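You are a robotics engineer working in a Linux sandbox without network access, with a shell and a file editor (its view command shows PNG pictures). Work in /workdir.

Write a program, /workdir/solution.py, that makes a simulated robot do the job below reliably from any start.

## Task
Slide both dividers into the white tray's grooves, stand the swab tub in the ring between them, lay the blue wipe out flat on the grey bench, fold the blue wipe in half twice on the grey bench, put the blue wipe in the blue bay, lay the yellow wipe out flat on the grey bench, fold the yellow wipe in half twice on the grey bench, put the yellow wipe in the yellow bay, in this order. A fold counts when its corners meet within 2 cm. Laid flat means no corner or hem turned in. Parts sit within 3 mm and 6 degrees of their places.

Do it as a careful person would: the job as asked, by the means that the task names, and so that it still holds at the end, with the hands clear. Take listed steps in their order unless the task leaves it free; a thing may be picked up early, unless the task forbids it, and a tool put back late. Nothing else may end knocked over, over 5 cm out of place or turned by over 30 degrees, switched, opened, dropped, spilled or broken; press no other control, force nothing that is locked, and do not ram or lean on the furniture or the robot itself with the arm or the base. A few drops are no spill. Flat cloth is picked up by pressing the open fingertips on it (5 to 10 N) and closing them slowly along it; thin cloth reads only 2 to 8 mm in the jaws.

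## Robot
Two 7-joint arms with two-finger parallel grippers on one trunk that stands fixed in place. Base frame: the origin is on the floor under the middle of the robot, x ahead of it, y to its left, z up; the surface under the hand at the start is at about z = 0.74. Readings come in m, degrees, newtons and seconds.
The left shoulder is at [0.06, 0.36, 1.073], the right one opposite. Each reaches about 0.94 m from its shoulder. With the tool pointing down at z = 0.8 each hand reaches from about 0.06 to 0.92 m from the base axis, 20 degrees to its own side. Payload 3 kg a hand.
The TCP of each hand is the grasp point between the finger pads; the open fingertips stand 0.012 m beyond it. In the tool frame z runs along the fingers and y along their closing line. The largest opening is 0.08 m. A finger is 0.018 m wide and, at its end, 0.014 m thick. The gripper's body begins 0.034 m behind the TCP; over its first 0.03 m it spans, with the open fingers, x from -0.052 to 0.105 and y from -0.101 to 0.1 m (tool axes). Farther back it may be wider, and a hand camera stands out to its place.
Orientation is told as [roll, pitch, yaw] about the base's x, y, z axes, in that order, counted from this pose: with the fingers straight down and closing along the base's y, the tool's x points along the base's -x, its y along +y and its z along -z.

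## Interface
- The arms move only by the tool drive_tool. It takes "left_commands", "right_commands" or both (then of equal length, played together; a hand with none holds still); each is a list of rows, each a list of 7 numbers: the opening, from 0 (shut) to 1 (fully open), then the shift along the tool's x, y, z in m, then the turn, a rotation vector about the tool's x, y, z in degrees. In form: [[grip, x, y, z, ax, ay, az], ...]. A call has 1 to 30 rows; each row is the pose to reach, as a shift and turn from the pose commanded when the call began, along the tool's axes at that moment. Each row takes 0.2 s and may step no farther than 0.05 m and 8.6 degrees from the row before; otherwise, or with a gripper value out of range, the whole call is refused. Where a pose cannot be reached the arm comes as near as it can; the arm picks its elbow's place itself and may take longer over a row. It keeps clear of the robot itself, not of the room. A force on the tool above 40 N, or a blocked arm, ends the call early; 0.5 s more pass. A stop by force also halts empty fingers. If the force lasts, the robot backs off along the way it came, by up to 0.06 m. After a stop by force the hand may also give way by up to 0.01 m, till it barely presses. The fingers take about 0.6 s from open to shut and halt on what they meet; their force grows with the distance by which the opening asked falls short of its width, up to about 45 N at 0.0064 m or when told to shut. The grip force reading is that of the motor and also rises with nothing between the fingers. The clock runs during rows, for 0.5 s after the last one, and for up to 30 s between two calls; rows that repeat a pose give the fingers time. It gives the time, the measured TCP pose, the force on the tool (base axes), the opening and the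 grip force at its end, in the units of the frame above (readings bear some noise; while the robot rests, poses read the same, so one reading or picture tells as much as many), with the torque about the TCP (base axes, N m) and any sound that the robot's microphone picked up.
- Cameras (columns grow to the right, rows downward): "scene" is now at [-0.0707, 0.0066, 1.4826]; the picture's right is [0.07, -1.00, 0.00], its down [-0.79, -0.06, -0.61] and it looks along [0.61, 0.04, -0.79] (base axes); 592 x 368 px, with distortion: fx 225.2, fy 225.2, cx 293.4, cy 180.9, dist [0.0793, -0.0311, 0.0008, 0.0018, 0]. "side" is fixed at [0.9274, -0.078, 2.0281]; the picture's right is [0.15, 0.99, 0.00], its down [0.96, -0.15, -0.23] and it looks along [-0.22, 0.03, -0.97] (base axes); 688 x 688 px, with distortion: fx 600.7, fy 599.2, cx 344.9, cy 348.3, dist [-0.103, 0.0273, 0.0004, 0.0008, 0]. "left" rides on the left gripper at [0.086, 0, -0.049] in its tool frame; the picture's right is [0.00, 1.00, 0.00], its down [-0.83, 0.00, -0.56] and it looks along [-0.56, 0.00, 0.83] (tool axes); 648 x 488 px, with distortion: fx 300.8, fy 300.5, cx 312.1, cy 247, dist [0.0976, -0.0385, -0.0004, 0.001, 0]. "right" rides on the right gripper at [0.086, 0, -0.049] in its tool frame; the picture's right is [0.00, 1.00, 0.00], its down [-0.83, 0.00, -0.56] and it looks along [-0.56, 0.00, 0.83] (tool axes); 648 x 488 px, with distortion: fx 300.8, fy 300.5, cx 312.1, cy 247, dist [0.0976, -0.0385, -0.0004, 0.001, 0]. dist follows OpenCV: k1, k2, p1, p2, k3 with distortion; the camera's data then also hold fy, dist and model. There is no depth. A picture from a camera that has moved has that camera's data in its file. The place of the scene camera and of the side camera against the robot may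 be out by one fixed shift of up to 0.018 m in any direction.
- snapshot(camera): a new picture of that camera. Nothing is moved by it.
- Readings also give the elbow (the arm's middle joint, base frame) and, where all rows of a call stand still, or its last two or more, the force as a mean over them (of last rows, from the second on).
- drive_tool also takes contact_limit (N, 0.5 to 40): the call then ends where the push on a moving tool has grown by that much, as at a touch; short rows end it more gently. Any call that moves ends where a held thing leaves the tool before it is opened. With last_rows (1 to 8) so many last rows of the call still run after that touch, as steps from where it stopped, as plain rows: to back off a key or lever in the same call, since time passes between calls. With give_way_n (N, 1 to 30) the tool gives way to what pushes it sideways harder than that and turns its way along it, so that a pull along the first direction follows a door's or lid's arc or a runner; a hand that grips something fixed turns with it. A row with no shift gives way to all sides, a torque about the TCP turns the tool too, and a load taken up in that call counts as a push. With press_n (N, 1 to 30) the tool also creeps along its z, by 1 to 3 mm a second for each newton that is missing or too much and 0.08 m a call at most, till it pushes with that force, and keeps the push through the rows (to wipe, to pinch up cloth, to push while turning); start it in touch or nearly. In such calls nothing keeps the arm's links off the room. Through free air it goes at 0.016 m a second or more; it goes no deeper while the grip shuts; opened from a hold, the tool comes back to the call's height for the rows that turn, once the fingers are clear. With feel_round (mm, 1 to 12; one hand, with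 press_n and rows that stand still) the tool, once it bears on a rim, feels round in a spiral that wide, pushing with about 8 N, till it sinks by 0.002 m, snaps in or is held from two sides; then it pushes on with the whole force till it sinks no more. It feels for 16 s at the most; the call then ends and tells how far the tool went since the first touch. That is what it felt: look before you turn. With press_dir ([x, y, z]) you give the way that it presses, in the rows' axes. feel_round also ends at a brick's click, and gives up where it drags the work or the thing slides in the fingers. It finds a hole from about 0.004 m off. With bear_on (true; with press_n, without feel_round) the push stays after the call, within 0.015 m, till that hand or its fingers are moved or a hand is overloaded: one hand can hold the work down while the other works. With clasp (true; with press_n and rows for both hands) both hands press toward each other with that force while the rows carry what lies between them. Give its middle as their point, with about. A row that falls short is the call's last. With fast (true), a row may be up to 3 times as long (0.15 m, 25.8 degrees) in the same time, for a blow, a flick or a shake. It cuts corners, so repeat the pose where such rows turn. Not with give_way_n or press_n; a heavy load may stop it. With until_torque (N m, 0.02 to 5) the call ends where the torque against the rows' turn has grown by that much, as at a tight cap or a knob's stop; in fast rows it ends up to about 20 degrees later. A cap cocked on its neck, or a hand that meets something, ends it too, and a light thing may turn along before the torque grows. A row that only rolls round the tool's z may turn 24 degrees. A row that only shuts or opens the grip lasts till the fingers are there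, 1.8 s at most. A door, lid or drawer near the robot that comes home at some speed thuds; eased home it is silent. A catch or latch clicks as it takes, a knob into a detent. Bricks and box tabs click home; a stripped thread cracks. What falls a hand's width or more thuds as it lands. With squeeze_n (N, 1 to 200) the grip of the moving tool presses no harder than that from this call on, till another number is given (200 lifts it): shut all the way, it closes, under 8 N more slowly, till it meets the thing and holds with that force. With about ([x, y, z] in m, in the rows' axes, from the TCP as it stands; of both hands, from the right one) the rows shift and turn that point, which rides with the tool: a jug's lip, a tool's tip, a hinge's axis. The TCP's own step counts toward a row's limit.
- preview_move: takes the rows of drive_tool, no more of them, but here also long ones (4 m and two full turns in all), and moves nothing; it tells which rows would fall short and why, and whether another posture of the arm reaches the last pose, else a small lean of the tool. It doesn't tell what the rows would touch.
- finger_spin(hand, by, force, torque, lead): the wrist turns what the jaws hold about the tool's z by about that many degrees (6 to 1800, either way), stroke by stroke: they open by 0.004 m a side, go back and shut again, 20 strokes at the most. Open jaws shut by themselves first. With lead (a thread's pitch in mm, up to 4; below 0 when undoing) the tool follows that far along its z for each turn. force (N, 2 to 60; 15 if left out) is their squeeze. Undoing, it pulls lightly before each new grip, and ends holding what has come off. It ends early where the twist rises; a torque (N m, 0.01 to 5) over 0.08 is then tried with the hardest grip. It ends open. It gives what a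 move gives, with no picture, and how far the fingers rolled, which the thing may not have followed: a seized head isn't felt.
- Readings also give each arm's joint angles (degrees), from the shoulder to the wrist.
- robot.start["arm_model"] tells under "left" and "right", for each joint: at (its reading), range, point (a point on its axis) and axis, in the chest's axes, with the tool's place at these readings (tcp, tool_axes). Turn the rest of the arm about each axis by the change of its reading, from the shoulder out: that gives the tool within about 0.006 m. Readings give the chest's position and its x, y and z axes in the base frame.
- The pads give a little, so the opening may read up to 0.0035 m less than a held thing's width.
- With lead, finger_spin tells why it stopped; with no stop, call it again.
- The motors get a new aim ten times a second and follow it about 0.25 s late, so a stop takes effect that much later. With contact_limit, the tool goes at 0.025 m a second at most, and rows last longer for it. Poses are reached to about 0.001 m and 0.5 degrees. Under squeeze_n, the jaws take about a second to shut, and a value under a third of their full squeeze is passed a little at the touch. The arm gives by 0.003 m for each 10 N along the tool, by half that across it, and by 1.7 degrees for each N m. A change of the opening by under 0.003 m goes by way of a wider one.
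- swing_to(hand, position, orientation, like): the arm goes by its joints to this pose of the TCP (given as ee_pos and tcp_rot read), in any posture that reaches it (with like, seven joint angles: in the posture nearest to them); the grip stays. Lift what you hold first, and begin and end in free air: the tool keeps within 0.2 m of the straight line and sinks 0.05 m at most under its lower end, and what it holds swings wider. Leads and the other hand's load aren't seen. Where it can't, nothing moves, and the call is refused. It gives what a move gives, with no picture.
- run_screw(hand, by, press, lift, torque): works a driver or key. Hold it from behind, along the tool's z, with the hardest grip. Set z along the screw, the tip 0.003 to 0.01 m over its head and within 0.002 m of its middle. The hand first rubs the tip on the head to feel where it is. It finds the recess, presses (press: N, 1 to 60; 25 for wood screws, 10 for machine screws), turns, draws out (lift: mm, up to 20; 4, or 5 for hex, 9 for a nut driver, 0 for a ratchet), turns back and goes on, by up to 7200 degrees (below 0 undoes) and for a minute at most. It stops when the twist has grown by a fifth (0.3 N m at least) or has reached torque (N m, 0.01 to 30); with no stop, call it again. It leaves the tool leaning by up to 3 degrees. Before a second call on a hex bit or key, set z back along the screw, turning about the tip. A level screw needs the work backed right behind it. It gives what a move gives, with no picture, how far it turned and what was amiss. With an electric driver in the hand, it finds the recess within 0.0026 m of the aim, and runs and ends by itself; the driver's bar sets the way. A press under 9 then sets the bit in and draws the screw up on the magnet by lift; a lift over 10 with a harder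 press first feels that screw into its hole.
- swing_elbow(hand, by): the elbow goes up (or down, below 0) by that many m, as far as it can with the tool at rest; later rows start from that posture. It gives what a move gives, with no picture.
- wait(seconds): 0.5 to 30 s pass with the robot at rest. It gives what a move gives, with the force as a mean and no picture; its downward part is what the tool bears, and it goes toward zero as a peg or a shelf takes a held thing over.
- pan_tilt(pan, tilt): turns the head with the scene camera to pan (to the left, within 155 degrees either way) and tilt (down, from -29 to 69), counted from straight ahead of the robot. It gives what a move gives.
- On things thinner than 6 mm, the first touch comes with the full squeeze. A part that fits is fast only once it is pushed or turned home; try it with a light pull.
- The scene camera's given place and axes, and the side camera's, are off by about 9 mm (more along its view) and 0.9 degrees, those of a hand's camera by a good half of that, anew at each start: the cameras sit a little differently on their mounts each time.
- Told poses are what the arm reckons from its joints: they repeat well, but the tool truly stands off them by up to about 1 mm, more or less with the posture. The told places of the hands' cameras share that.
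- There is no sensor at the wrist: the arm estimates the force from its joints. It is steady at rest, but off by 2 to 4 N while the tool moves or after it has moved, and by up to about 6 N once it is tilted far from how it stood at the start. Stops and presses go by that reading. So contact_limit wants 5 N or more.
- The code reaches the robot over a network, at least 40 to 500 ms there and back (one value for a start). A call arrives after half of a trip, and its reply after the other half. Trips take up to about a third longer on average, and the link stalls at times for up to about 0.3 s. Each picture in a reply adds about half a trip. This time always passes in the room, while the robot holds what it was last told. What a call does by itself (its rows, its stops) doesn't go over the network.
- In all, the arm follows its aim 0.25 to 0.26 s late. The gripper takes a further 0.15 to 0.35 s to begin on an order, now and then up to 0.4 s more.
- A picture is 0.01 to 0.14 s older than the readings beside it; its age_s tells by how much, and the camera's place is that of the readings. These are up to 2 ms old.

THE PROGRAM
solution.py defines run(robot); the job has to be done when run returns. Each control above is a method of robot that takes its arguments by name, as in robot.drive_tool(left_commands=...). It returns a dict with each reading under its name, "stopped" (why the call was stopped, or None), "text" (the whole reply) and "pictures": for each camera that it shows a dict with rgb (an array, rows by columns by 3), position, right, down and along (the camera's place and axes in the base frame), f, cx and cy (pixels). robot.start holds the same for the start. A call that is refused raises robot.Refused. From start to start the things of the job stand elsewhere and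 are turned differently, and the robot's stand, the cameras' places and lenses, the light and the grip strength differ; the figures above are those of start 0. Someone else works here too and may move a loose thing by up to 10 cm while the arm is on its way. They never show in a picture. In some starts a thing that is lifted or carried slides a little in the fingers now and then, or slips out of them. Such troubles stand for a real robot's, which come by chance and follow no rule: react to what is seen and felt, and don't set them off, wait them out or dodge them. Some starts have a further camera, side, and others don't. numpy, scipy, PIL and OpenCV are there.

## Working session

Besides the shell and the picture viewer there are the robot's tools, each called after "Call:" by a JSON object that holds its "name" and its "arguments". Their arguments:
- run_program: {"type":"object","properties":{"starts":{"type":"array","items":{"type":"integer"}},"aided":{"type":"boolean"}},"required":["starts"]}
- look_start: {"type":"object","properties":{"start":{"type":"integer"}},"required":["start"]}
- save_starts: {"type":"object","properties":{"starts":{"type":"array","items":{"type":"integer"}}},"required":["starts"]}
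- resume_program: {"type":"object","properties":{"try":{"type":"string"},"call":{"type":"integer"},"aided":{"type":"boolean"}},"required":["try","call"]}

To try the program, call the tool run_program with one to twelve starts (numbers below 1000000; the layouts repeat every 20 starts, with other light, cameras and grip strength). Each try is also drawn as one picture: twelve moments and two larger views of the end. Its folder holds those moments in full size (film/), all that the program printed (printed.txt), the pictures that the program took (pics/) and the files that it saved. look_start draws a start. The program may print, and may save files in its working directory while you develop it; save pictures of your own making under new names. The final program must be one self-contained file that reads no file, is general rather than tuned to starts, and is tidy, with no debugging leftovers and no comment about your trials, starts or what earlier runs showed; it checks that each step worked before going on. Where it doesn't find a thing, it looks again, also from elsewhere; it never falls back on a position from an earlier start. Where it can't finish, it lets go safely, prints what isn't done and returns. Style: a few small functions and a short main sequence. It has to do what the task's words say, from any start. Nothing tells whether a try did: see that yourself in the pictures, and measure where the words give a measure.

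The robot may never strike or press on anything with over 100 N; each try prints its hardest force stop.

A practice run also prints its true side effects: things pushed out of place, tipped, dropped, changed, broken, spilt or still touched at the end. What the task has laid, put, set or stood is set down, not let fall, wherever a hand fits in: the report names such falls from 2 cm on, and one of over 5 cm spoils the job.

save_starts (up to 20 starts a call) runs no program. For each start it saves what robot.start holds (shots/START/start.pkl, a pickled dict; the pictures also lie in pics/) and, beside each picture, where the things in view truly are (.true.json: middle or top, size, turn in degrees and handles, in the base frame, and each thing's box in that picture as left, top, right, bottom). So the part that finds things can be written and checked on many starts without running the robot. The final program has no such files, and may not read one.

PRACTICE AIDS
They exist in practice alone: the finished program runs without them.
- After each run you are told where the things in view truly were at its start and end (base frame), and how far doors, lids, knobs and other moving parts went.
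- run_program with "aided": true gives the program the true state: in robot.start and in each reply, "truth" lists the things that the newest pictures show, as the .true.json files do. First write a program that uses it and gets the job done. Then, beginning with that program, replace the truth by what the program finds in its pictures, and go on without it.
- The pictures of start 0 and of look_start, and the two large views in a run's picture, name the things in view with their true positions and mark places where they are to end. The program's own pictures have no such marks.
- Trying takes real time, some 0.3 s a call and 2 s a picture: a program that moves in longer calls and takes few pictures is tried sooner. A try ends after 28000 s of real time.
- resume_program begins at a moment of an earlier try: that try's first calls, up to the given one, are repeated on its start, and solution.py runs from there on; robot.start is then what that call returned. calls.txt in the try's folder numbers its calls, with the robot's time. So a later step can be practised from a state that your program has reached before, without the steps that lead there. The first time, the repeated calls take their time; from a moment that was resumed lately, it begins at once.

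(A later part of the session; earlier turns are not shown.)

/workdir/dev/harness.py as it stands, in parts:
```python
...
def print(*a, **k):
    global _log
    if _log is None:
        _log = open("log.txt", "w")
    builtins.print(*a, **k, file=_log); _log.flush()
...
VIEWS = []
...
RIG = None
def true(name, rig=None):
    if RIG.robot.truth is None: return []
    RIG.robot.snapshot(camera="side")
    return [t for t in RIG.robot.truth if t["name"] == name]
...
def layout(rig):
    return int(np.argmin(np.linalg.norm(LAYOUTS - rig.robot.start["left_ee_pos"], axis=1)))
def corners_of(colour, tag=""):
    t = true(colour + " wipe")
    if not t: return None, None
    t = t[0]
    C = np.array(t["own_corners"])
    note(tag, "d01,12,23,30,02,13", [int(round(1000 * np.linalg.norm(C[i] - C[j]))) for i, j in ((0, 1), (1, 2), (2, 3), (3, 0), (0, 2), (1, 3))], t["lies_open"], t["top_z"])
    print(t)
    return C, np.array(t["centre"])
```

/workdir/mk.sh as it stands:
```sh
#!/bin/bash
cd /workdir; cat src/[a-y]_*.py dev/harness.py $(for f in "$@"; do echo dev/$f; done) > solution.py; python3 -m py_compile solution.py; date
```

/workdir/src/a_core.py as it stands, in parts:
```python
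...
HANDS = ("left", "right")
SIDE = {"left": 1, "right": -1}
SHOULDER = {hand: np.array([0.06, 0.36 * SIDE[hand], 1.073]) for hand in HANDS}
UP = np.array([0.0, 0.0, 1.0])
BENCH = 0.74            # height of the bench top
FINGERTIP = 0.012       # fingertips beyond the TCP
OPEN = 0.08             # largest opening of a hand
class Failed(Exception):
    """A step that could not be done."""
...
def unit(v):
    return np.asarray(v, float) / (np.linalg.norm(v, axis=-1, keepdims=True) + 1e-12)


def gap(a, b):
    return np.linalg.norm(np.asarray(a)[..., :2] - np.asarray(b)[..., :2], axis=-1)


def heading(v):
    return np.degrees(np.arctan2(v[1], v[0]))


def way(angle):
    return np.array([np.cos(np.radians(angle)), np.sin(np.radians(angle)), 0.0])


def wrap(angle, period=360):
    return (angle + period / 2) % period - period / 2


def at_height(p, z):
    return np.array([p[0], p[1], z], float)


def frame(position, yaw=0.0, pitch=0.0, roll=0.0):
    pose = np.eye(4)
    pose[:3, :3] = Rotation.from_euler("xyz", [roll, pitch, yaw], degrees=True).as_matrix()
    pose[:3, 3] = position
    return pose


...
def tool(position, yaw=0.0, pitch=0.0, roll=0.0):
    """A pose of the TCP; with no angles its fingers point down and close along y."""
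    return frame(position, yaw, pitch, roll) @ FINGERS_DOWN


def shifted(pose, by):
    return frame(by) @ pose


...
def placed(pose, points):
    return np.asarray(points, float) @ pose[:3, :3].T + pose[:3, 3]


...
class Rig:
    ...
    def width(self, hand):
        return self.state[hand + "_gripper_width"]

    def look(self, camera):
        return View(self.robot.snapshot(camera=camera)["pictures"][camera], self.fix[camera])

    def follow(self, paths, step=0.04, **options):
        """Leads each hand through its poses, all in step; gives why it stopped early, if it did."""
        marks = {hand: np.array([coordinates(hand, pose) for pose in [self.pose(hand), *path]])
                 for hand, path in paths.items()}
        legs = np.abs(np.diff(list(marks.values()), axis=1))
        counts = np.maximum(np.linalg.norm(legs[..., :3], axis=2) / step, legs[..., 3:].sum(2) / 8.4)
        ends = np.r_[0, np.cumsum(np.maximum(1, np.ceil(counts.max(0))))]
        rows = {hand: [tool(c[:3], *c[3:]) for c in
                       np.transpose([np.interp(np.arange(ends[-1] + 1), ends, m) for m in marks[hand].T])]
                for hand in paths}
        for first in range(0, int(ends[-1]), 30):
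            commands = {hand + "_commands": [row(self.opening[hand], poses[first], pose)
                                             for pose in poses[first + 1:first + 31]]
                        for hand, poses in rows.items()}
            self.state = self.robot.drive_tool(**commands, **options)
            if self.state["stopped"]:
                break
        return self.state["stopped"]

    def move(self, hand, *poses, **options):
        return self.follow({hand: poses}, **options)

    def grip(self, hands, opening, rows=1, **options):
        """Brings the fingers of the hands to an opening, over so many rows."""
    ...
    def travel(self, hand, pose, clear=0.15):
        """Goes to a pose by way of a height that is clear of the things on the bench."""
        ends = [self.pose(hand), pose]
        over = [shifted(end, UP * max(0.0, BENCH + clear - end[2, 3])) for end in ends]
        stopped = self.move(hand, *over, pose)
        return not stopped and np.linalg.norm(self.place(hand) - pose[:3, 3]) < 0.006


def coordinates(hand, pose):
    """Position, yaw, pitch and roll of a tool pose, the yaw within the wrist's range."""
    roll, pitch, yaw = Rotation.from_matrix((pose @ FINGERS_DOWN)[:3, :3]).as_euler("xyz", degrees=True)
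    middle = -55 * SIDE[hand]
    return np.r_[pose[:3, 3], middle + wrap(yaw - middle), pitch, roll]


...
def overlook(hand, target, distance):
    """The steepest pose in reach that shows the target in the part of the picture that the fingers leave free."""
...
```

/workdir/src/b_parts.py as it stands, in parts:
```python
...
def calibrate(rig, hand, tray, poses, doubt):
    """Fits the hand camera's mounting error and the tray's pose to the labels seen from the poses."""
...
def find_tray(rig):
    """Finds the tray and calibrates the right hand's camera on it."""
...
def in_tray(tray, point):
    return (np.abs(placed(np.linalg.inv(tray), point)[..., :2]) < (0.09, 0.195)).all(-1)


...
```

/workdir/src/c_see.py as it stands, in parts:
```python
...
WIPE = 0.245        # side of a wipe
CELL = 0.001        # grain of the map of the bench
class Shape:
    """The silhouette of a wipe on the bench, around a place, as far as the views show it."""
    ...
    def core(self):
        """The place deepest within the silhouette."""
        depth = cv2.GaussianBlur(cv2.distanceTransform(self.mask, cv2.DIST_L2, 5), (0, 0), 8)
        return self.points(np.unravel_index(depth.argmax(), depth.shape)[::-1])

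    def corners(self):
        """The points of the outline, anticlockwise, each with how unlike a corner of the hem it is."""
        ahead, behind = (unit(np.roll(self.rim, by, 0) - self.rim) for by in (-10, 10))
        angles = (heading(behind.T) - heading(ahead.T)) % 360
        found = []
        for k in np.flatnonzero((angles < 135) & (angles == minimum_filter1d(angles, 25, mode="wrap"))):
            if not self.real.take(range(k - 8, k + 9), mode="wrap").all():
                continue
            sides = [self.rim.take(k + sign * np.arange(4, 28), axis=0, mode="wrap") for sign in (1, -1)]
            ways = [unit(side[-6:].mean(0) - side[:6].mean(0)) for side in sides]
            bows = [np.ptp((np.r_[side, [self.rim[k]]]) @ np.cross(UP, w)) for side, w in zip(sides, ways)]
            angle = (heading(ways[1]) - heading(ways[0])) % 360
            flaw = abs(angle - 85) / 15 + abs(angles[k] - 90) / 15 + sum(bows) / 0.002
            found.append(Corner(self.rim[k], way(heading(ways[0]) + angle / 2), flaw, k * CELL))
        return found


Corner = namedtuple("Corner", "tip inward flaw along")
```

View /workdir/v/a.png

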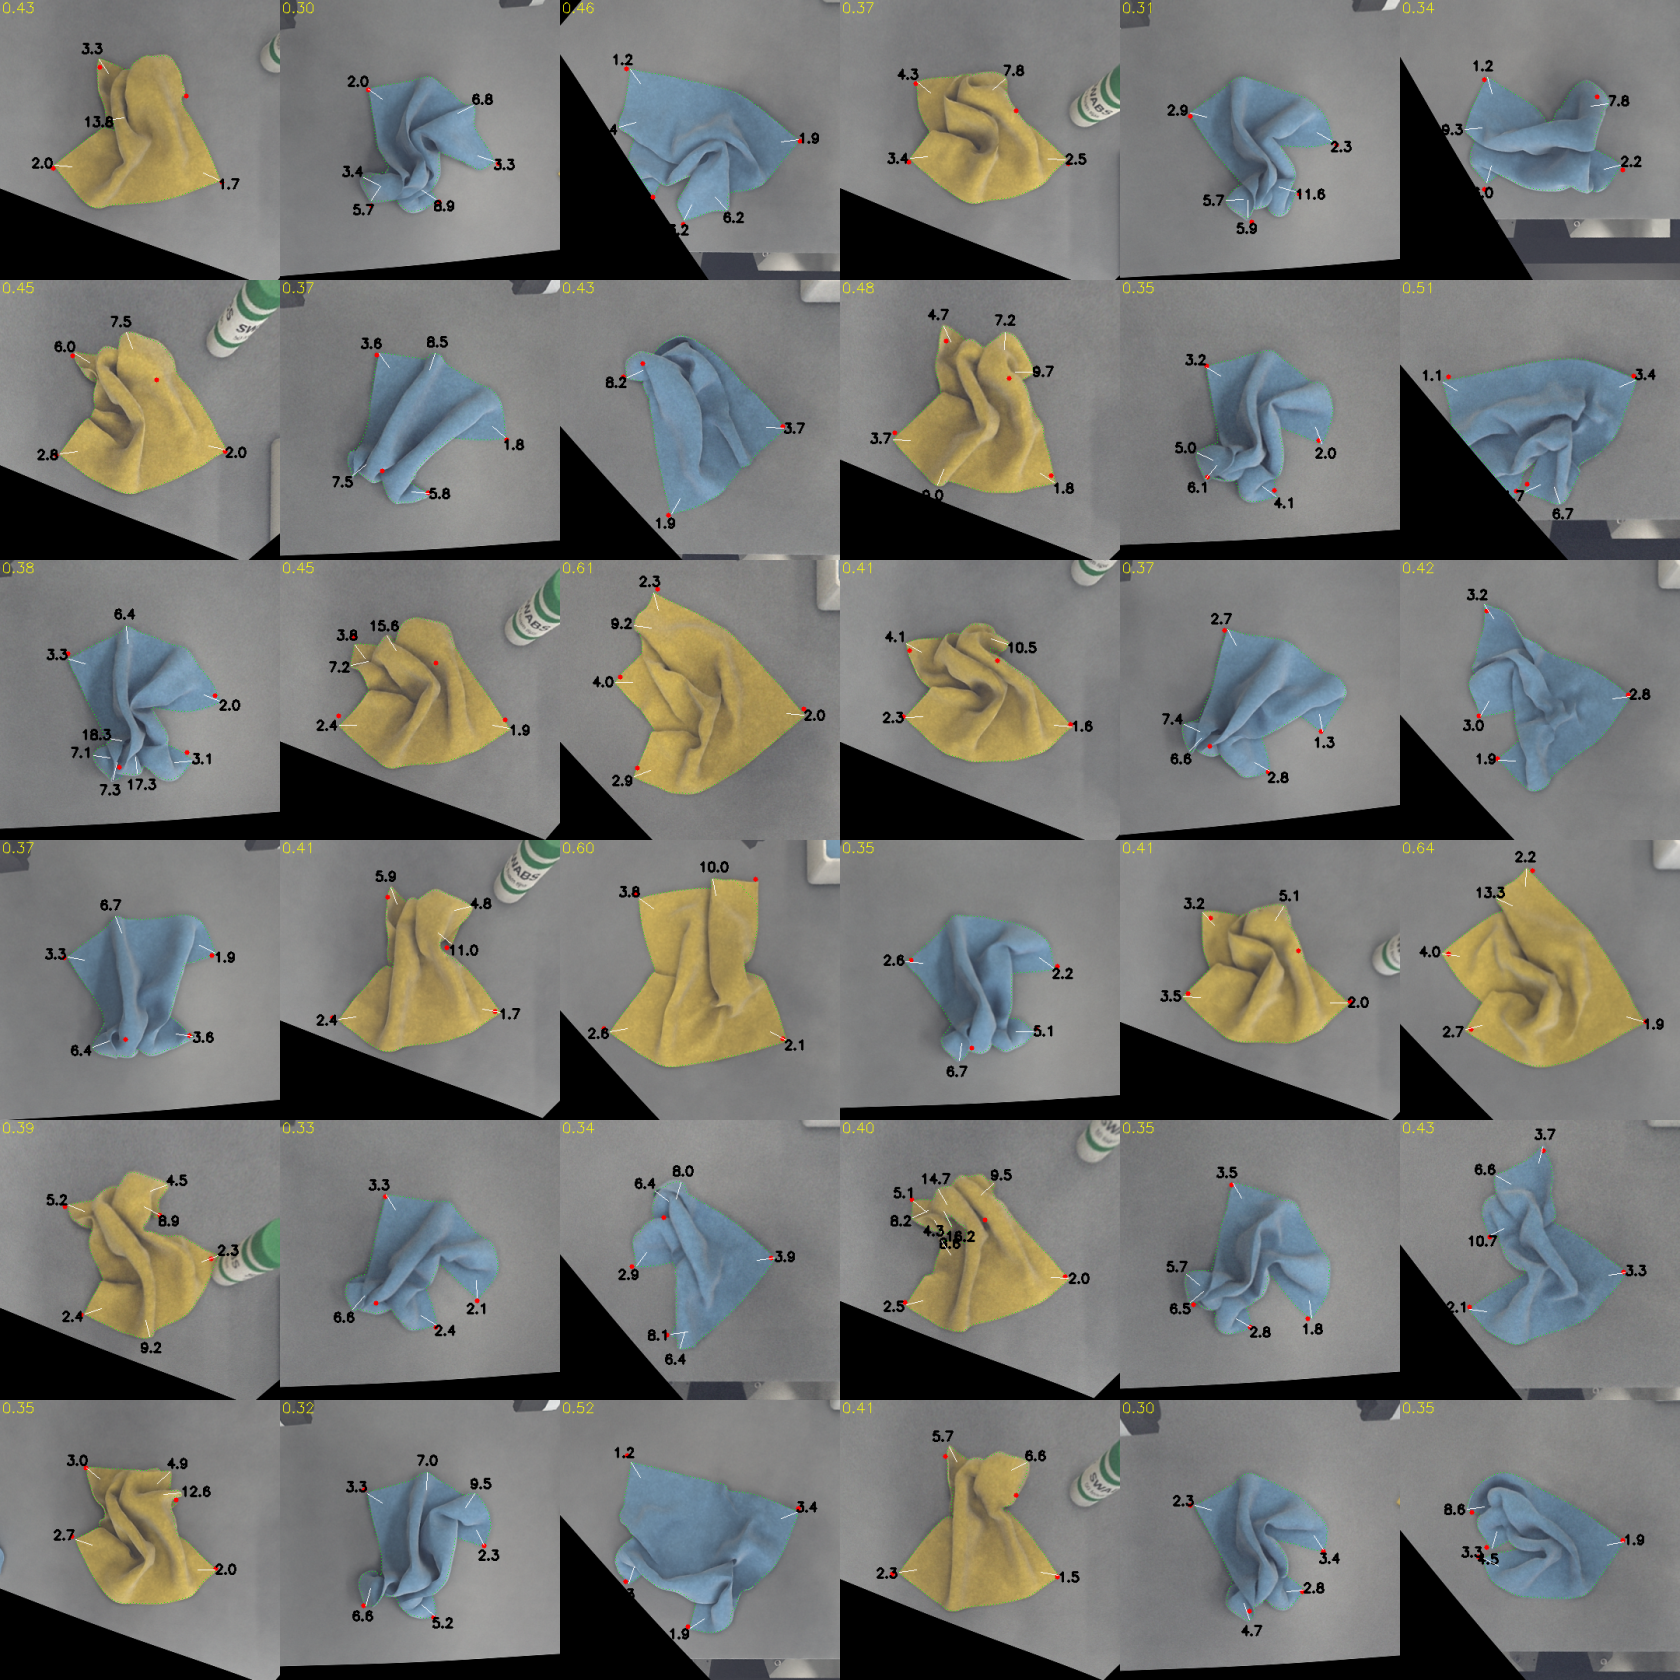

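```bash
cd /workdir && python3 - <<'E'
s=open('src/a_core.py').read()
old=s[s.index("    def follow(self"):s.index("        legs = np.abs")]
s=s.replace(old,'''    def follow(self, *stations, step=0.04, **options):
        """Leads the hands through stations, each a pose for every hand; gives why it stopped early, if it did."""
        marks = {hand: np.array([coordinates(hand, pose) for pose in [self.pose(hand), *(s[hand] for s in stations)]])
                 for hand in stations[0]}
''')
s=s.replace("                for hand in paths}","                for hand in marks}")
s=s.replace("return self.follow({hand: poses}, **options)","return self.follow(*({hand: pose} for pose in poses), **options)")
s=s.replace('''    def look(self''','''    def force(self, hand):
        return np.array(self.state[hand + "_force"])

    def look(self''')
open('src/a_core.py','w').write(s)
s=open('src/c_see.py').read()
s=s.replace('''    def corners(self):''','''    def quad(self):
        """The corners, anticlockwise, of the four straight sides that fit the outline best."""
        rim = self.rim[self.real, :2]
        turn = cv2.minAreaRect(np.float32(rim))[2]
        outward = np.array([way(turn + 90 * k)[:2] for k in range(4)])
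        reach = rim @ outward.T
        nearest = (reach - np.percentile(reach, 95, axis=0)).argmax(1)
        lines = []
        for k in range(4):
            side = rim[nearest == k] if (nearest == k).sum() > 5 else rim
            u, v, x, y = cv2.fitLine(np.float32(side / CELL), cv2.DIST_HUBER, 0, 0.01, 0.001)[:, 0]
            lines.append([v, -u, (u * y - v * x) * CELL])
        meets = np.cross(lines, np.roll(lines, -1, 0))
        return np.c_[meets[:, :2] / (meets[:, 2:] + 1e-9), np.full(4, BENCH)]

    def corners(self):''')
open('src/c_see.py','w').write(s)
E
cat > src/d_cloth.py <<'E'


# ---------------------------------------------------------------- handling a wipe

TOUCH = BENCH + FINGERTIP + 0.002       # height of the TCP with the fingertips on a wipe
WORK = np.array([0.43, 0.03, BENCH])    # where both arms work freely side by side
ASIDE = {"left": tool((0.52, 0.33, 0.85), -30), "right": tool((0.46, -0.36, 0.82), 10)}


def raised(poses, height):
    """The poses with the fingertips that high over a wipe."""
    return {hand: shifted(pose, (TOUCH + height - pose[2, 3]) * UP) for hand, pose in poses.items()}


def abreast(middle, half, facing, height=0.0, lean=0.0, toe=(90, 90)):
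    """Both hands back to back, each half from the middle and turned in by its toe."""
    return {hand: tool(at_height(middle, TOUCH + height) + SIDE[hand] * half * way(facing + 90),
                       facing - SIDE[hand] * turn, -lean) for hand, turn in zip(HANDS, toe)}


def carry(rig, *stations, step=0.025):
    """Follows the stations, and goes on where a jolt or a slip stops a move."""
    for station in stations:
        if all(rig.follow(station, step=step) for _ in range(3)):
            raise Failed("an arm is blocked")


def approach(rig, poses, opening, height=0.055):
    """Brings the hands over the poses, keeping low where they come near the trunk."""
    rig.opening.update(dict.fromkeys(poses, opening))
    over = raised(poses, height)
    halfway = {}
    for hand, pose in over.items():
        start, end = coordinates(hand, rig.pose(hand)), coordinates(hand, pose)
        middle = (start + end) / 2
        halfway[hand] = tool(middle[:3] - abs(start[2] - end[2]) / 4 * UP, *middle[3:])
    rig.follow(halfway, over)
    return all(gap(rig.place(hand), pose[:3, 3]) < 0.006 for hand, pose in over.items())


def press(rig, poses, force=8.0):
    """Sets the fingertips on the wipe with about that force."""
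    rig.follow(raised(poses, 0.018))
    idle = {hand: rig.force(hand)[2] for hand in poses}
    rig.follow(raised(poses, -0.0015), step=0.005)
    rig.follow({hand: shifted(rig.pose(hand), 0.0003 * (rig.force(hand)[2] - idle[hand] - force) * UP) for hand in poses})


def lift_off(rig, hands, height=0.05):
    carry(rig, raised({hand: rig.pose(hand) for hand in hands}, height))


def survey(rig, colour, tray, place):
    """Looks down on the wipe with the left hand's camera, the right hand aside."""
    if gap(rig.place("right"), ASIDE["right"][:3, 3]) > 0.02:
        approach(rig, {"right": ASIDE["right"]}, rig.opening["right"], 0.066)
    for _ in range(3):
        pose = overlook("left", at_height(place, BENCH), 0.41 if place[0] < 0.55 else 0.32)
        approach(rig, {"left": pose}, OPEN, pose[2, 3] - TOUCH)
        shape = Shape([rig.look("left")], colour, place, lambda points: in_tray(tray, points))
        if shape.real.all() or gap(shape.middle, place) < 0.02:
            break
        place = shape.middle
    mark("survey", shape)  # DEV
    return shape


def slide(rig, grab, goal, turn, opening):
    """Presses on the wipe with the left hand, and slides and turns it on the bench."""
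    yaw = (heading(grab - SHOULDER["left"]) + heading(goal - SHOULDER["left"]) - turn) / 2
    poses = {"left": tool(grab, yaw)}
    approach(rig, poses, opening)
    press(rig, poses, 6)
    z = rig.place("left")[2]
    carry(rig, {"left": tool(at_height(goal, z), yaw + turn)}, step=0.02)
    lift_off(rig, poses)
    mark("slide", round(turn), round(gap(grab, goal), 2))  # DEV


def pinch(rig, poses, opening, force=8.0):
    """Pinches up the wipe under each hand; gives how thick each hold reads."""
    press(rig, poses, force)
    rig.grip(poses, 0.0, 4)
    if rig.state["stopped"]:
        rig.grip(poses, 0.0)
    return np.array([rig.width(hand) for hand in poses])


def let_go(rig, hands, opening):
    """Opens the fingers along the wipe, which smooths out the pinch."""
    rig.grip(hands, opening, 2)
    if rig.state["stopped"]:
        rig.grip(hands, opening)


def tow(rig, corner):
    """Lifts the wipe by one corner and trails it onto the work place."""
    grab = corner.tip + 0.022 * corner.inward
    ahead = heading(grab - SHOULDER["left"])
    yaw = ahead + wrap(heading(corner.inward) - ahead, 180)
    poses = {"left": tool(grab, yaw)}
    approach(rig, poses, 0.04)
    widths = pinch(rig, poses, 0.04)
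    if widths[0] > 0.001:
        trail = V["trail"]
        yaw = -45 + wrap(trail + V["side"] + 45, 180)
        carry(rig, *(raised({"left": tool(WORK + along * way(trail), yaw)}, height)
                     for along, height in ((0.2, V["hang"]), (-0.1, 0.015), (-0.13, 0.003), (-0.13, -0.001))))
    let_go(rig, poses, 0.05)
    lift_off(rig, poses)
    mark("tow", widths, V["hang"], V["side"])  # DEV


def hem_to_take(corners):
    """The neighbouring corners, left and right, that are best to lift the wipe by."""
    good = [corner for corner in corners if corner.flaw < 4.4]
    hems = [(left, right) for left, right in zip(good, good[1:] + good[:1])
            if 0.15 < gap(left.tip, right.tip) < 0.26 and (right.along - left.along) % left.round < 0.29]

    def cost(hem):
        left, right = hem
        return left.flaw + right.flaw + abs(wrap(heading(left.tip - right.tip) - 80)) / 60 - 20 * gap(left.tip, right.tip)

    return min(hems, key=cost, default=None)


def spread(rig, left, right):
    """Lifts the wipe by two neighbouring corners and trails it out flat toward the robot."""
    facing = heading(left.tip - right.tip) - 90
    slack = np.interp(gap(left.tip, right.tip), (0.15, 0.24), (0, 45))
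    poses, toe = {}, []
    for hand, corner in zip(HANDS, (left, right)):
        across = facing - 90 * SIDE[hand]
        yaw = across + np.clip(wrap(heading(corner.inward) - across), -slack, slack)
        poses[hand] = tool(corner.tip + 0.022 * corner.inward, yaw)
        toe.append(np.clip(45 + SIDE[hand] * wrap(heading(corner.inward) - yaw), 45, 75))
    if not approach(rig, poses, 0.04):
        mark("unreached")  # DEV
        return
    widths = pinch(rig, poses, 0.04)
    half = 0
    if widths.min() > 0.001:
        carry(rig, abreast(WORK + [0.17, 0, 0], 0.085, 0, 0.256, toe=(70, 70)))
        rig.follow(abreast(WORK + [0.17, 0, 0], 0.104, 0, 0.256, toe=toe), contact_limit=6)
        half = gap(rig.place("left"), rig.place("right")) / 2
        toe = [abs(rig.state[hand + "_tcp_rot"][2]) for hand in HANDS]
        carry(rig, *(abreast(WORK + [x, 0, 0], half, 0, height, toe=toe)
                     for x, height in ((0.03, 0.066), (-0.04, 0.016), (-0.085, 0.003), (-0.085, -0.0015))))
        let_go(rig, HANDS, 0.04)
        rig.follow(abreast(WORK + [-0.105, 0, 0], half + 0.02, 0, 0.001, toe=toe), step=0.005)
    else:
        let_go(rig, HANDS, 0.05)
    lift_off(rig, HANDS, 0.04)
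    mark("spread", widths, round(half, 3))  # DEV


def sides_of(quad):
    return gap(quad, np.roll(quad, -1, 0))


def lies_flat(shape):
    quad = shape.quad()
    strays = [abs(cv2.pointPolygonTest(np.float32(quad[:, :2]), tuple(point[:2]), True)) for point in shape.rim[::3]]
    blunt = gap(quad[:, None], shape.rim).min(1)
    print("flat?", round(shape.share, 3), sides_of(quad), max(strays), blunt)  # DEV
    return shape.share > 0.93 and sides_of(quad).min() > WIPE - 0.012 and max(strays) < 0.008 and blunt.max() < 0.008


def lay_flat(rig, colour, tray, place):
    """Spreads the wipe on the work place; gives its shape there."""
    turns = tries = 0
    for _ in range(24):
        shape = survey(rig, colour, tray, place)
        if lies_flat(shape):
            return shape
        place, corners = WORK, shape.corners()
        hem = hem_to_take(corners)
        if hem and turns < 3 and (tries < 2 or shape.share > 0.75):
            middle, facing = (hem[0].tip + hem[1].tip) / 2, wrap(heading(hem[0].tip - hem[1].tip) - 90)
            if -45 < facing < 20 and 0.3 < middle[0] < 0.7 and -0.03 < middle[1] < 0.13:
                spread(rig, *hem)
                turns, tries = 0, tries + 1
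                continue
            if gap(shape.middle, WORK) < 0.15 or abs(facing) < 45:
                goal = placed(frame(WORK - [0.09, 0, 0], -facing), shape.core() - middle)
                slide(rig, shape.core(), goal, -facing, 0.06 if shape.share < 0.6 else OPEN)
                turns += 1
                continue
        tow(rig, min(corners, key=lambda corner: corner.flaw + 8 * gap(corner.tip, WORK)))
        turns = tries = 0
    raise Failed(f"the {colour} wipe could not be laid flat")


def midline(quad, second):
    """The ends, left and right, of the line to fold along."""
    middles = (quad + np.roll(quad, -1, 0)) / 2
    lines = [sorted(middles[k::2], key=lambda point: -point[1]) for k in (0, 1)]
    return min(lines, key=lambda line: gap(*line) if second else abs(line[0][0] - line[1][0]))


def fold(rig, colour, tray, shape, second):
    """Lifts the wipe by its midline so that the halves hang together, and lays them down."""
    for _ in range(4):
        left, right = midline(shape.quad(), second)
        middle, facing = (left + right) / 2, heading(left - right) - 90
        if -8 < facing < 15 and gap(middle, WORK) < 0.04:
            break
        slide(rig, middle, WORK, 4 - facing, OPEN)
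        shape = survey(rig, colour, tray, WORK)
    opening, inset, lean, lead = (V["op"], 0.017, 9, V["lead2"]) if second else (0.04, 0.022, 0, 0.0)
    half = max(gap(left, right) / 2 - inset, 0.046)
    middle = middle + lead * way(facing)
    poses = abreast(middle, half, facing, lean=lean)
    approach(rig, abreast(middle, half + 0.04, facing, lean=lean), opening)
    approach(rig, poses, opening)
    mark("mism", "pre")  # DEV
    widths = pinch(rig, poses, opening, V["F"] if second else 7)
    mark("mism", "shut", widths)  # DEV
    carry(rig, raised(poses, 0.03), step=0.015)
    mark("mism", "up")  # DEV
    rig.look("left"), rig.look("right")  # DEV
    flap = WIPE / 2 - opening / 2
    carry(rig, raised(poses, flap + 0.03), abreast(WORK + [0.1, 0, 0], half, 0, flap + 0.03, lean))
    mark("mism", "hang")  # DEV
    carry(rig, *(abreast(WORK + [x, 0, 0], half, 0, height, lean) for x, height in ((0.09, flap - 0.003), (0.01, 0.03), (-0.04, 0.006))), step=0.02)
    mark("gaps", "laid")  # DEV
    let_go(rig, HANDS, opening)
    lift_off(rig, HANDS)
    carry(rig, abreast(WORK, half + 0.05, 0, 0.06, lean))
    mark("gaps", "fold")  # DEV
    return survey(rig, colour, tray, WORK)
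E
sed -i 's/found.append(Corner(self.rim\[k\], way(heading(ways\[0\]) + angle \/ 2), flaw, k \* CELL))/found.append(Corner(self.rim[k], way(heading(ways[0]) + angle \/ 2), flaw, k * CELL, len(self.rim) * CELL))/; s/"tip inward flaw along"/"tip inward flaw along round"/' src/c_see.py
cat >> dev/harness.py <<'E'

V = dict(colour="blue")
EVENTS = open("events.txt", "w") if False else None
def ev(*a):
    global EVENTS
    if EVENTS is None: EVENTS = open("events.txt", "w")
    s = " ".join(str(np.round(1000 * x, 1).tolist()).replace(" ", "") if isinstance(x, np.ndarray) else str(x) for x in a)
    print("EV", s); builtins.print(s, file=EVENTS); EVENTS.flush()
def mm(x):
    return str(np.round(1000 * np.array(x)).astype(int).tolist()).replace(" ", "")
def cloth():
    t = [t for t in (RIG.robot.truth or []) if t["name"] == V["colour"] + " wipe"]
    return t[0] if t else None
def mark(tag, *a):
    rig = RIG
    if tag == "survey":
        t = cloth(); s = [f"  see#{len(VIEWS)-1} t{rig.state['clock']:.0f} share {a[0].share:.2f}", [round(c.flaw, 1) for c in a[0].corners() if c.flaw < 6]]
        if t:
            C = np.array(t["own_corners"]); s += ["true", t["lies_open"], mm([np.linalg.norm(C[i] - C[j]) for i, j in ((0, 1), (1, 2), (2, 3), (3, 0), (0, 2), (1, 3))]), t["top_z"]]
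        return ev(*s)
    if tag in ("mism", "gaps"):
        t = true(V["colour"] + " wipe")
        if not t: return ev(" ", *a)
        C = np.array(t[0]["own_corners"])
        l, r = rig.place("left"), rig.place("right")
        e = unit(at_height(l - r, 0)); d = np.cross(e, UP)
        if a[0] == "pre":
            far = [i for i in range(4) if (C[i] - l) @ d > 0]
            if len(far) != 2: V["pairs"] = []; return ev("odd")
            V["pairs"] = [(i, [j for j in ((i + 1) % 4, (i - 1) % 4) if j not in far][0]) for i in far]
            second = gap(l, r) < 0.15
            V["pairs"].sort(key=(lambda p: p[0] not in V.get("top", ())) if second else (lambda p: -C[p[0]] @ e))
            if not second: V["top"] = far
            V["line"] = ["F2" if second else "F1", "hem%+d" % np.sign((C.mean(0) - (l + r) / 2) @ e) if second else ""]
        if tag == "gaps": out = [((C[i] - C[j]) @ d, (C[i] - C[j]) @ e) for i, j in V["pairs"]]
        elif a[0] == "hang": out = [(C[j, 2] - C[i, 2], (C[i] - C[j]) @ e) for i, j in V["pairs"]]
        else: out = [((C[i] + C[j] - l - r) @ d, (C[i] - C[j]) @ e) for i, j in V["pairs"]]
        V["line"] += [a[0], mm(out), *a[1:]]
        if a[0] == "fold":
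            ev(*V["line"], "WORST", mm(max(np.linalg.norm(C[i] - C[j]) for i, j in (combinations(range(4), 2) if V["line"][0] == "F2" else V["pairs"]))))
        return
    ev(tag, *a)

def both_calibrated(rig):
    tray = find_tray(rig)
    rig.travel("right", tool([0.6, -0.4, 0.92]))
    approach(rig, {"right": ASIDE["right"]}, OPEN, 0.066)
    over = placed(tray, [-0.04, 0.15, 0.2])
    calibrate(rig, "left", tray, [tool(over, -20), tool(over, -85, -10), tool(over, -150)], 0.0005)
    return tray
E
cat > dev/x_cyc.py <<'E'

def experiment(rig):
    rng = np.random.default_rng(int(np.asarray(rig.robot.start["pictures"]["scene"]["rgb"]).sum()))
    tray = both_calibrated(rig)
    place = np.array(true("blue wipe")[0]["centre"])
    k = layout(rig)
    for cycle in range(3):
        if rig.state["clock"] > 520: break
        V.update(trail=25, hang=(0.03, 0.3, 0.3)[(k + cycle) % 3] if cycle == 0 else 0.3, side=(0, 0, 90)[(k + cycle) % 3], op=rng.choice([0.06, 0.08]), F=rng.choice([8, 13]), lead2=0.004)
        ev("CYCLE", {a: float(V[a]) for a in ("hang", "side", "op", "F")})
        shape = lay_flat(rig, "blue", tray, place)
        shape = fold(rig, "blue", tray, shape, False)
        shape = fold(rig, "blue", tray, shape, True)
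        place = WORK
E
./mk.sh x_cyc.py
```

```text
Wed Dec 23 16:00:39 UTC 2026
```

Call:
{"name": "run_program", "arguments": {"starts": [0,1,2,3,4,5], "aided": true}}

```text
start 0: the program ran to its end; ended at 794 s after 346 calls; force stops 0; side effects: none; picture: runs/017_start0/film.png
truly, at the start (base frame, m): red divider middle [0.792, -0.352, 0.774], turned -83.0 degrees; red divider middle [0.836, -0.346, 0.774], turned -83.0 degrees; swab tub middle [0.794, -0.056, 0.785], turned -125.0 degrees; blue wipe middle [0.674, 0.419, 0.758], its own corners [[0.61, 0.477, 0.741], [0.615, 0.39, 0.741], [0.664, 0.314, 0.741], [0.759, 0.481, 0.745]], 32% lying open; grey bench top [0.62, 0.052, 0.74], turned -90.0 degrees; blue bay top [0.64, -0.187, 0.744], turned 180.0 degrees; yellow wipe middle [0.702, 0.123, 0.755], its own corners [[0.743, 0.062, 0.741], [0.78, 0.173, 0.764], [0.65, 0.233, 0.741], [0.632, 0.016, 0.745]], 43% lying open; yellow bay top [0.64, -0.409, 0.744], turned 180.0 degrees; white tray middle [0.64, -0.298, 0.762], turned 180.0 degrees; black slotted rest middle [0.814, -0.349, 0.75], turned -83.0 degrees
truly, at the end (base frame, m): red divider middle [0.792, -0.352, 0.774], turned -83.0 degrees; red divider middle [0.836, -0.346, 0.774], turned -83.0 degrees; swab tub middle [0.794, -0.056, 0.785], turned -125.0 degrees; blue wipe middle [0.387, -0.019, 0.751], its own corners [[0.302, -0.126, 0.751], [0.424, -0.03, 0.771], [0.423, 0.047, 0.756], [0.295, -0.033, 0.746]], 38% lying open; grey bench top [0.62, 0.052, 0.74], turned -90.0 degrees; blue bay top [0.64, -0.187, 0.744], turned 180.0 degrees; yellow wipe middle [0.693, 0.114, 0.753], its own corners [[0.745, 0.063, 0.741], [0.775, 0.181, 0.763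], [0.572, 0.159, 0.741], [0.643, -0.006, 0.745]], 42% lying open; yellow bay top [0.64, -0.409, 0.744], turned 180.0 degrees; white tray middle [0.64, -0.298, 0.762], turned 180.0 degrees; black slotted rest middle [0.814, -0.349, 0.75], turned -83.0 degrees
Traceback (most recent call last):
  File "solution.py", line 865, in run
    experiment(RIG)
    ~~~~~~~~~~^^^^^
  File "solution.py", line 942, in experiment
    shape = lay_flat(rig, "blue", tray, place)
  File "solution.py", line 775, in lay_flat
    raise Failed(f"the {colour} wipe could not be laid flat")
<run_path>.Failed: the blue wipe could not be laid flat

real 1269 elbows [0.3889, -0.3751]

start 1: the program ran to its end; ended at 785 s after 326 calls; force stops 1, the hardest at 40 N; side effects: none; picture: runs/017_start1/film.png
truly, at the start (base frame, m): red divider middle [0.843, -0.231, 0.774], turned -113.0 degrees; red divider middle [0.883, -0.248, 0.774], turned -113.0 degrees; swab tub middle [0.779, -0.055, 0.785], turned -73.0 degrees; blue wipe middle [0.677, 0.401, 0.758], its own corners [[0.597, 0.415, 0.741], [0.633, 0.354, 0.741], [0.696, 0.306, 0.741], [0.733, 0.494, 0.746]], 33% lying open; grey bench top [0.62, 0.052, 0.74], turned -90.0 degrees; blue bay top [0.64, -0.187, 0.744], turned 180.0 degrees; yellow wipe middle [0.753, 0.086, 0.755], its own corners [[0.783, 0.037, 0.743], [0.818, 0.166, 0.741], [0.717, 0.175, 0.741], [0.715, -0.03, 0.746]], 39% lying open; yellow bay top [0.64, -0.409, 0.744], turned 180.0 degrees; white tray middle [0.64, -0.298, 0.762], turned 180.0 degrees; black slotted rest middle [0.863, -0.239, 0.75], turned -113.0 degrees
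truly, at the end (base frame, m): red divider middle [0.843, -0.231, 0.774], turned -113.0 degrees; red divider middle [0.883, -0.248, 0.774], turned -113.0 degrees; swab tub middle [0.779, -0.055, 0.785], turned -73.0 degrees; blue wipe middle [0.348, -0.024, 0.751], its own corners [[0.411, -0.052, 0.742], [0.321, 0.028, 0.749], [0.29, -0.046, 0.745], [0.344, 0.019, 0.768]], 29% lying open; grey bench top [0.62, 0.052, 0.74], turned -90.0 degrees; blue bay top [0.64, -0.187, 0.744], turned 180.0 degrees; yellow wipe middle [0.752, 0.086, 0.755], its own corners [[0.783, 0.037, 0.743], [0.818, 0.166, 0.741], [0.717, 0.176, 0.741], [0.717, -0.031, 0.746]], 39% lying open; yellow bay top [0.64, -0.409, 0.744], turned 180.0 degrees; white tray middle [0.64, -0.298, 0.762], turned 180.0 degrees; black slotted rest middle [0.863, -0.239, 0.75], turned -113.0 degrees
Traceback (most recent call last):
  File "solution.py", line 865, in run
    experiment(RIG)
    ~~~~~~~~~~^^^^^
  File "solution.py", line 942, in experiment
    shape = lay_flat(rig, "blue", tray, place)
  File "solution.py", line 775, in lay_flat
    raise Failed(f"the {colour} wipe could not be laid flat")
<run_path>.Failed: the blue wipe could not be laid flat

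real 1303 elbows [0.381, -0.371]

start 2: the program ran to its end; ended at 769 s after 335 calls; force stops 2, the hardest at 40 N; side effects: none; picture: runs/017_start2/film.png
truly, at the start (base frame, m): red divider middle [0.787, -0.265, 0.774], turned -75.0 degrees; red divider middle [0.83, -0.254, 0.774], turned -75.0 degrees; swab tub middle [0.857, -0.039, 0.785], turned -138.0 degrees; blue wipe middle [0.616, 0.391, 0.757], its own corners [[0.575, 0.424, 0.741], [0.547, 0.365, 0.759], [0.615, 0.264, 0.741], [0.724, 0.431, 0.746]], 37% lying open; grey bench top [0.62, 0.052, 0.74], turned -90.0 degrees; blue bay top [0.64, -0.187, 0.744], turned 180.0 degrees; yellow wipe middle [0.771, 0.077, 0.754], its own corners [[0.806, 0.043, 0.742], [0.837, 0.151, 0.751], [0.709, 0.172, 0.741], [0.714, -0.045, 0.744]], 46% lying open; yellow bay top [0.64, -0.409, 0.744], turned 180.0 degrees; white tray middle [0.64, -0.298, 0.762], turned 180.0 degrees; black slotted rest middle [0.809, -0.259, 0.75], turned -75.0 degrees
truly, at the end (base frame, m): red divider middle [0.787, -0.265, 0.774], turned -75.0 degrees; red divider middle [0.83, -0.254, 0.774], turned -75.0 degrees; swab tub middle [0.857, -0.039, 0.785], turned -138.0 degrees; blue wipe middle [0.366, -0.042, 0.755], its own corners [[0.366, -0.146, 0.754], [0.393, -0.016, 0.741], [0.456, -0.04, 0.76], [0.403, -0.008, 0.746]], 22% lying open; grey bench top [0.62, 0.052, 0.74], turned -90.0 degrees; blue bay top [0.64, -0.187, 0.744], turned 180.0 degrees; yellow wipe middle [0.771, 0.077, 0.754], its own corners [[0.807, 0.043, 0.742], [0.837, 0.151, 0.751], [0.709, 0.172, 0.741], [0.714, -0.045, 0.744]], 46% lying open; yellow bay top [0.64, -0.409, 0.744], turned 180.0 degrees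; white tray middle [0.64, -0.298, 0.762], turned 180.0 degrees; black slotted rest middle [0.809, -0.259, 0.75], turned -75.0 degrees
Traceback (most recent call last):
  File "solution.py", line 865, in run
    experiment(RIG)
    ~~~~~~~~~~^^^^^
  File "solution.py", line 942, in experiment
    shape = lay_flat(rig, "blue", tray, place)
  File "solution.py", line 775, in lay_flat
    raise Failed(f"the {colour} wipe could not be laid flat")
<run_path>.Failed: the blue wipe could not be laid flat

real 1248 elbows [0.385, -0.3721]

start 3: the program ran to its end; ended at 815 s after 377 calls; force stops 1, the hardest at 40 N; side effects: none; picture: runs/017_start3/film.png
truly, at the start (base frame, m): red divider middle [0.795, -0.312, 0.774], turned -95.0 degrees; red divider middle [0.838, -0.316, 0.774], turned -95.0 degrees; swab tub middle [0.788, -0.166, 0.785], turned 70.0 degrees; blue wipe middle [0.693, 0.393, 0.76], its own corners [[0.632, 0.452, 0.741], [0.615, 0.366, 0.741], [0.679, 0.309, 0.741], [0.775, 0.453, 0.745]], 32% lying open; grey bench top [0.62, 0.052, 0.74], turned -90.0 degrees; blue bay top [0.64, -0.187, 0.744], turned 180.0 degrees; yellow wipe middle [0.723, 0.1, 0.756], its own corners [[0.755, 0.064, 0.741], [0.803, 0.145, 0.779], [0.685, 0.211, 0.741], [0.63, 0.01, 0.743]], 42% lying open; yellow bay top [0.64, -0.409, 0.744], turned 180.0 degrees; white tray middle [0.64, -0.298, 0.762], turned 180.0 degrees; black slotted rest middle [0.817, -0.314, 0.75], turned -95.0 degrees
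truly, at the end (base frame, m): red divider middle [0.795, -0.312, 0.774], turned -95.0 degrees; red divider middle [0.838, -0.316, 0.774], turned -95.0 degrees; swab tub middle [0.788, -0.166, 0.785], turned 70.0 degrees; blue wipe middle [0.374, -0.03, 0.751], its own corners [[0.306, 0.034, 0.741], [0.366, -0.149, 0.754], [0.411, -0.053, 0.794], [0.378, 0.082, 0.758]], 37% lying open; grey bench top [0.62, 0.052, 0.74], turned -90.0 degrees; blue bay top [0.64, -0.187, 0.744], turned 180.0 degrees; yellow wipe middle [0.727, 0.097, 0.755], its own corners [[0.766, 0.058, 0.741], [0.791, 0.151, 0.78], [0.651, 0.194, 0.741], [0.638, 0.005, 0.743]], 42% lying open; yellow bay top [0.64, -0.409, 0.744], turned 180.0 degrees; white tray middle [0.64, -0.298, 0.762], turned 180.0 degrees; black slotted rest middle [0.817, -0.314, 0.75], turned -95.0 degrees
Traceback (most recent call last):
  File "solution.py", line 865, in run
    experiment(RIG)
    ~~~~~~~~~~^^^^^
  File "solution.py", line 942, in experiment
    shape = lay_flat(rig, "blue", tray, place)
  File "solution.py", line 775, in lay_flat
    raise Failed(f"the {colour} wipe could not be laid flat")
<run_path>.Failed: the blue wipe could not be laid flat

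real 1260 elbows [0.385, -0.3899]

start 4: the program ran to its end; ended at 767 s after 331 calls; force stops 1, the hardest at 40 N; side effects: none; picture: runs/017_start4/film.png
truly, at the start (base frame, m): red divider middle [0.839, -0.273, 0.774], turned -86.0 degrees; red divider middle [0.883, -0.27, 0.774], turned -86.0 degrees; swab tub middle [0.773, -0.015, 0.785], turned -66.0 degrees; blue wipe middle [0.641, 0.398, 0.76], its own corners [[0.567, 0.417, 0.742], [0.586, 0.33, 0.741], [0.659, 0.294, 0.741], [0.713, 0.483, 0.745]], 36% lying open; grey bench top [0.62, 0.052, 0.74], turned -90.0 degrees; blue bay top [0.64, -0.187, 0.744], turned 180.0 degrees; yellow wipe middle [0.701, 0.117, 0.753], its own corners [[0.721, 0.088, 0.747], [0.755, 0.193, 0.742], [0.653, 0.213, 0.741], [0.648, -0.001, 0.743]], 42% lying open; yellow bay top [0.64, -0.409, 0.744], turned 180.0 degrees; white tray middle [0.64, -0.298, 0.762], turned 180.0 degrees; black slotted rest middle [0.861, -0.272, 0.75], turned -86.0 degrees
truly, at the end (base frame, m): red divider middle [0.839, -0.273, 0.774], turned -86.0 degrees; red divider middle [0.883, -0.27, 0.774], turned -86.0 degrees; swab tub middle [0.773, -0.015, 0.785], turned -66.0 degrees; blue wipe middle [0.448, 0.038, 0.746], its own corners [[0.285, -0.03, 0.741], [0.459, 0.053, 0.743], [0.607, 0.069, 0.746], [0.446, 0.107, 0.741]], 56% lying open; grey bench top [0.62, 0.052, 0.74], turned -90.0 degrees; blue bay top [0.64, -0.187, 0.744], turned 180.0 degrees; yellow wipe middle [0.701, 0.116, 0.752], its own corners [[0.72, 0.089, 0.746], [0.755, 0.193, 0.742], [0.655, 0.213, 0.741], [0.648, -0.004, 0.743]], 43% lying open; yellow bay top [0.64, -0.409, 0.744], turned 180.0 degrees; white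 tray middle [0.64, -0.298, 0.762], turned 180.0 degrees; black slotted rest middle [0.861, -0.272, 0.75], turned -86.0 degrees
Traceback (most recent call last):
  File "solution.py", line 865, in run
    experiment(RIG)
    ~~~~~~~~~~^^^^^
  File "solution.py", line 942, in experiment
    shape = lay_flat(rig, "blue", tray, place)
  File "solution.py", line 775, in lay_flat
    raise Failed(f"the {colour} wipe could not be laid flat")
<run_path>.Failed: the blue wipe could not be laid flat

real 1332 elbows [0.3811, -0.3692]

start 5: the program ran to its end; ended at 66 s after 36 calls; force stops 0; side effects: none; picture: runs/017_start5/film.png
truly, at the start (base frame, m): red divider middle [0.778, -0.306, 0.774], turned -83.0 degrees; red divider middle [0.821, -0.3, 0.774], turned -83.0 degrees; swab tub middle [0.869, -0.039, 0.785], turned -48.0 degrees; blue wipe middle [0.634, 0.424, 0.758], its own corners [[0.59, 0.472, 0.741], [0.557, 0.397, 0.741], [0.609, 0.329, 0.741], [0.739, 0.453, 0.745]], 35% lying open; grey bench top [0.62, 0.052, 0.74], turned -90.0 degrees; blue bay top [0.64, -0.187, 0.744], turned 180.0 degrees; yellow wipe middle [0.716, 0.099, 0.755], its own corners [[0.749, 0.073, 0.745], [0.762, 0.186, 0.769], [0.677, 0.194, 0.741], [0.667, -0.021, 0.743]], 40% lying open; yellow bay top [0.64, -0.409, 0.744], turned 180.0 degrees; white tray middle [0.64, -0.298, 0.762], turned 180.0 degrees; black slotted rest middle [0.799, -0.303, 0.75], turned -83.0 degrees
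truly, at the end (base frame, m): red divider middle [0.778, -0.306, 0.774], turned -83.0 degrees; red divider middle [0.821, -0.3, 0.774], turned -83.0 degrees; swab tub middle [0.869, -0.039, 0.785], turned -48.0 degrees; blue wipe middle [0.635, 0.411, 0.755], its own corners [[0.59, 0.472, 0.741], [0.55, 0.392, 0.741], [0.607, 0.311, 0.752], [0.742, 0.449, 0.746]], 38% lying open; grey bench top [0.62, 0.052, 0.74], turned -90.0 degrees; blue bay top [0.64, -0.187, 0.744], turned 180.0 degrees; yellow wipe middle [0.716, 0.099, 0.755], its own corners [[0.749, 0.073, 0.745], [0.762, 0.186, 0.769], [0.677, 0.194, 0.741], [0.667, -0.021, 0.743]], 40% lying open; yellow bay top [0.64, -0.409, 0.744], turned 180.0 degrees; white tray middle [0.64, -0.298, 0.762], turned 180.0 degrees; black slotted rest middle [0.799, -0.303, 0.75], turned -83.0 degrees
Traceback (most recent call last):
  File "solution.py", line 865, in run
    experiment(RIG)
    ~~~~~~~~~~^^^^^
  File "solution.py", line 942, in experiment
    shape = lay_flat(rig, "blue", tray, place)
  File "solution.py", line 757, in lay_flat
    shape = survey(rig, colour, tray, place)
  File "solution.py", line 644, in survey
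    shape = Shape([rig.look("left")], colour, place, lambda points: in_tray(tray, points))
  File "solution.py", line 532, in __init__
    raise Failed(f"the {colour} wipe is not where it was")
<run_path>.Failed: the blue wipe is not where it was

real 60 elbows [0.397, -0.3689]
```

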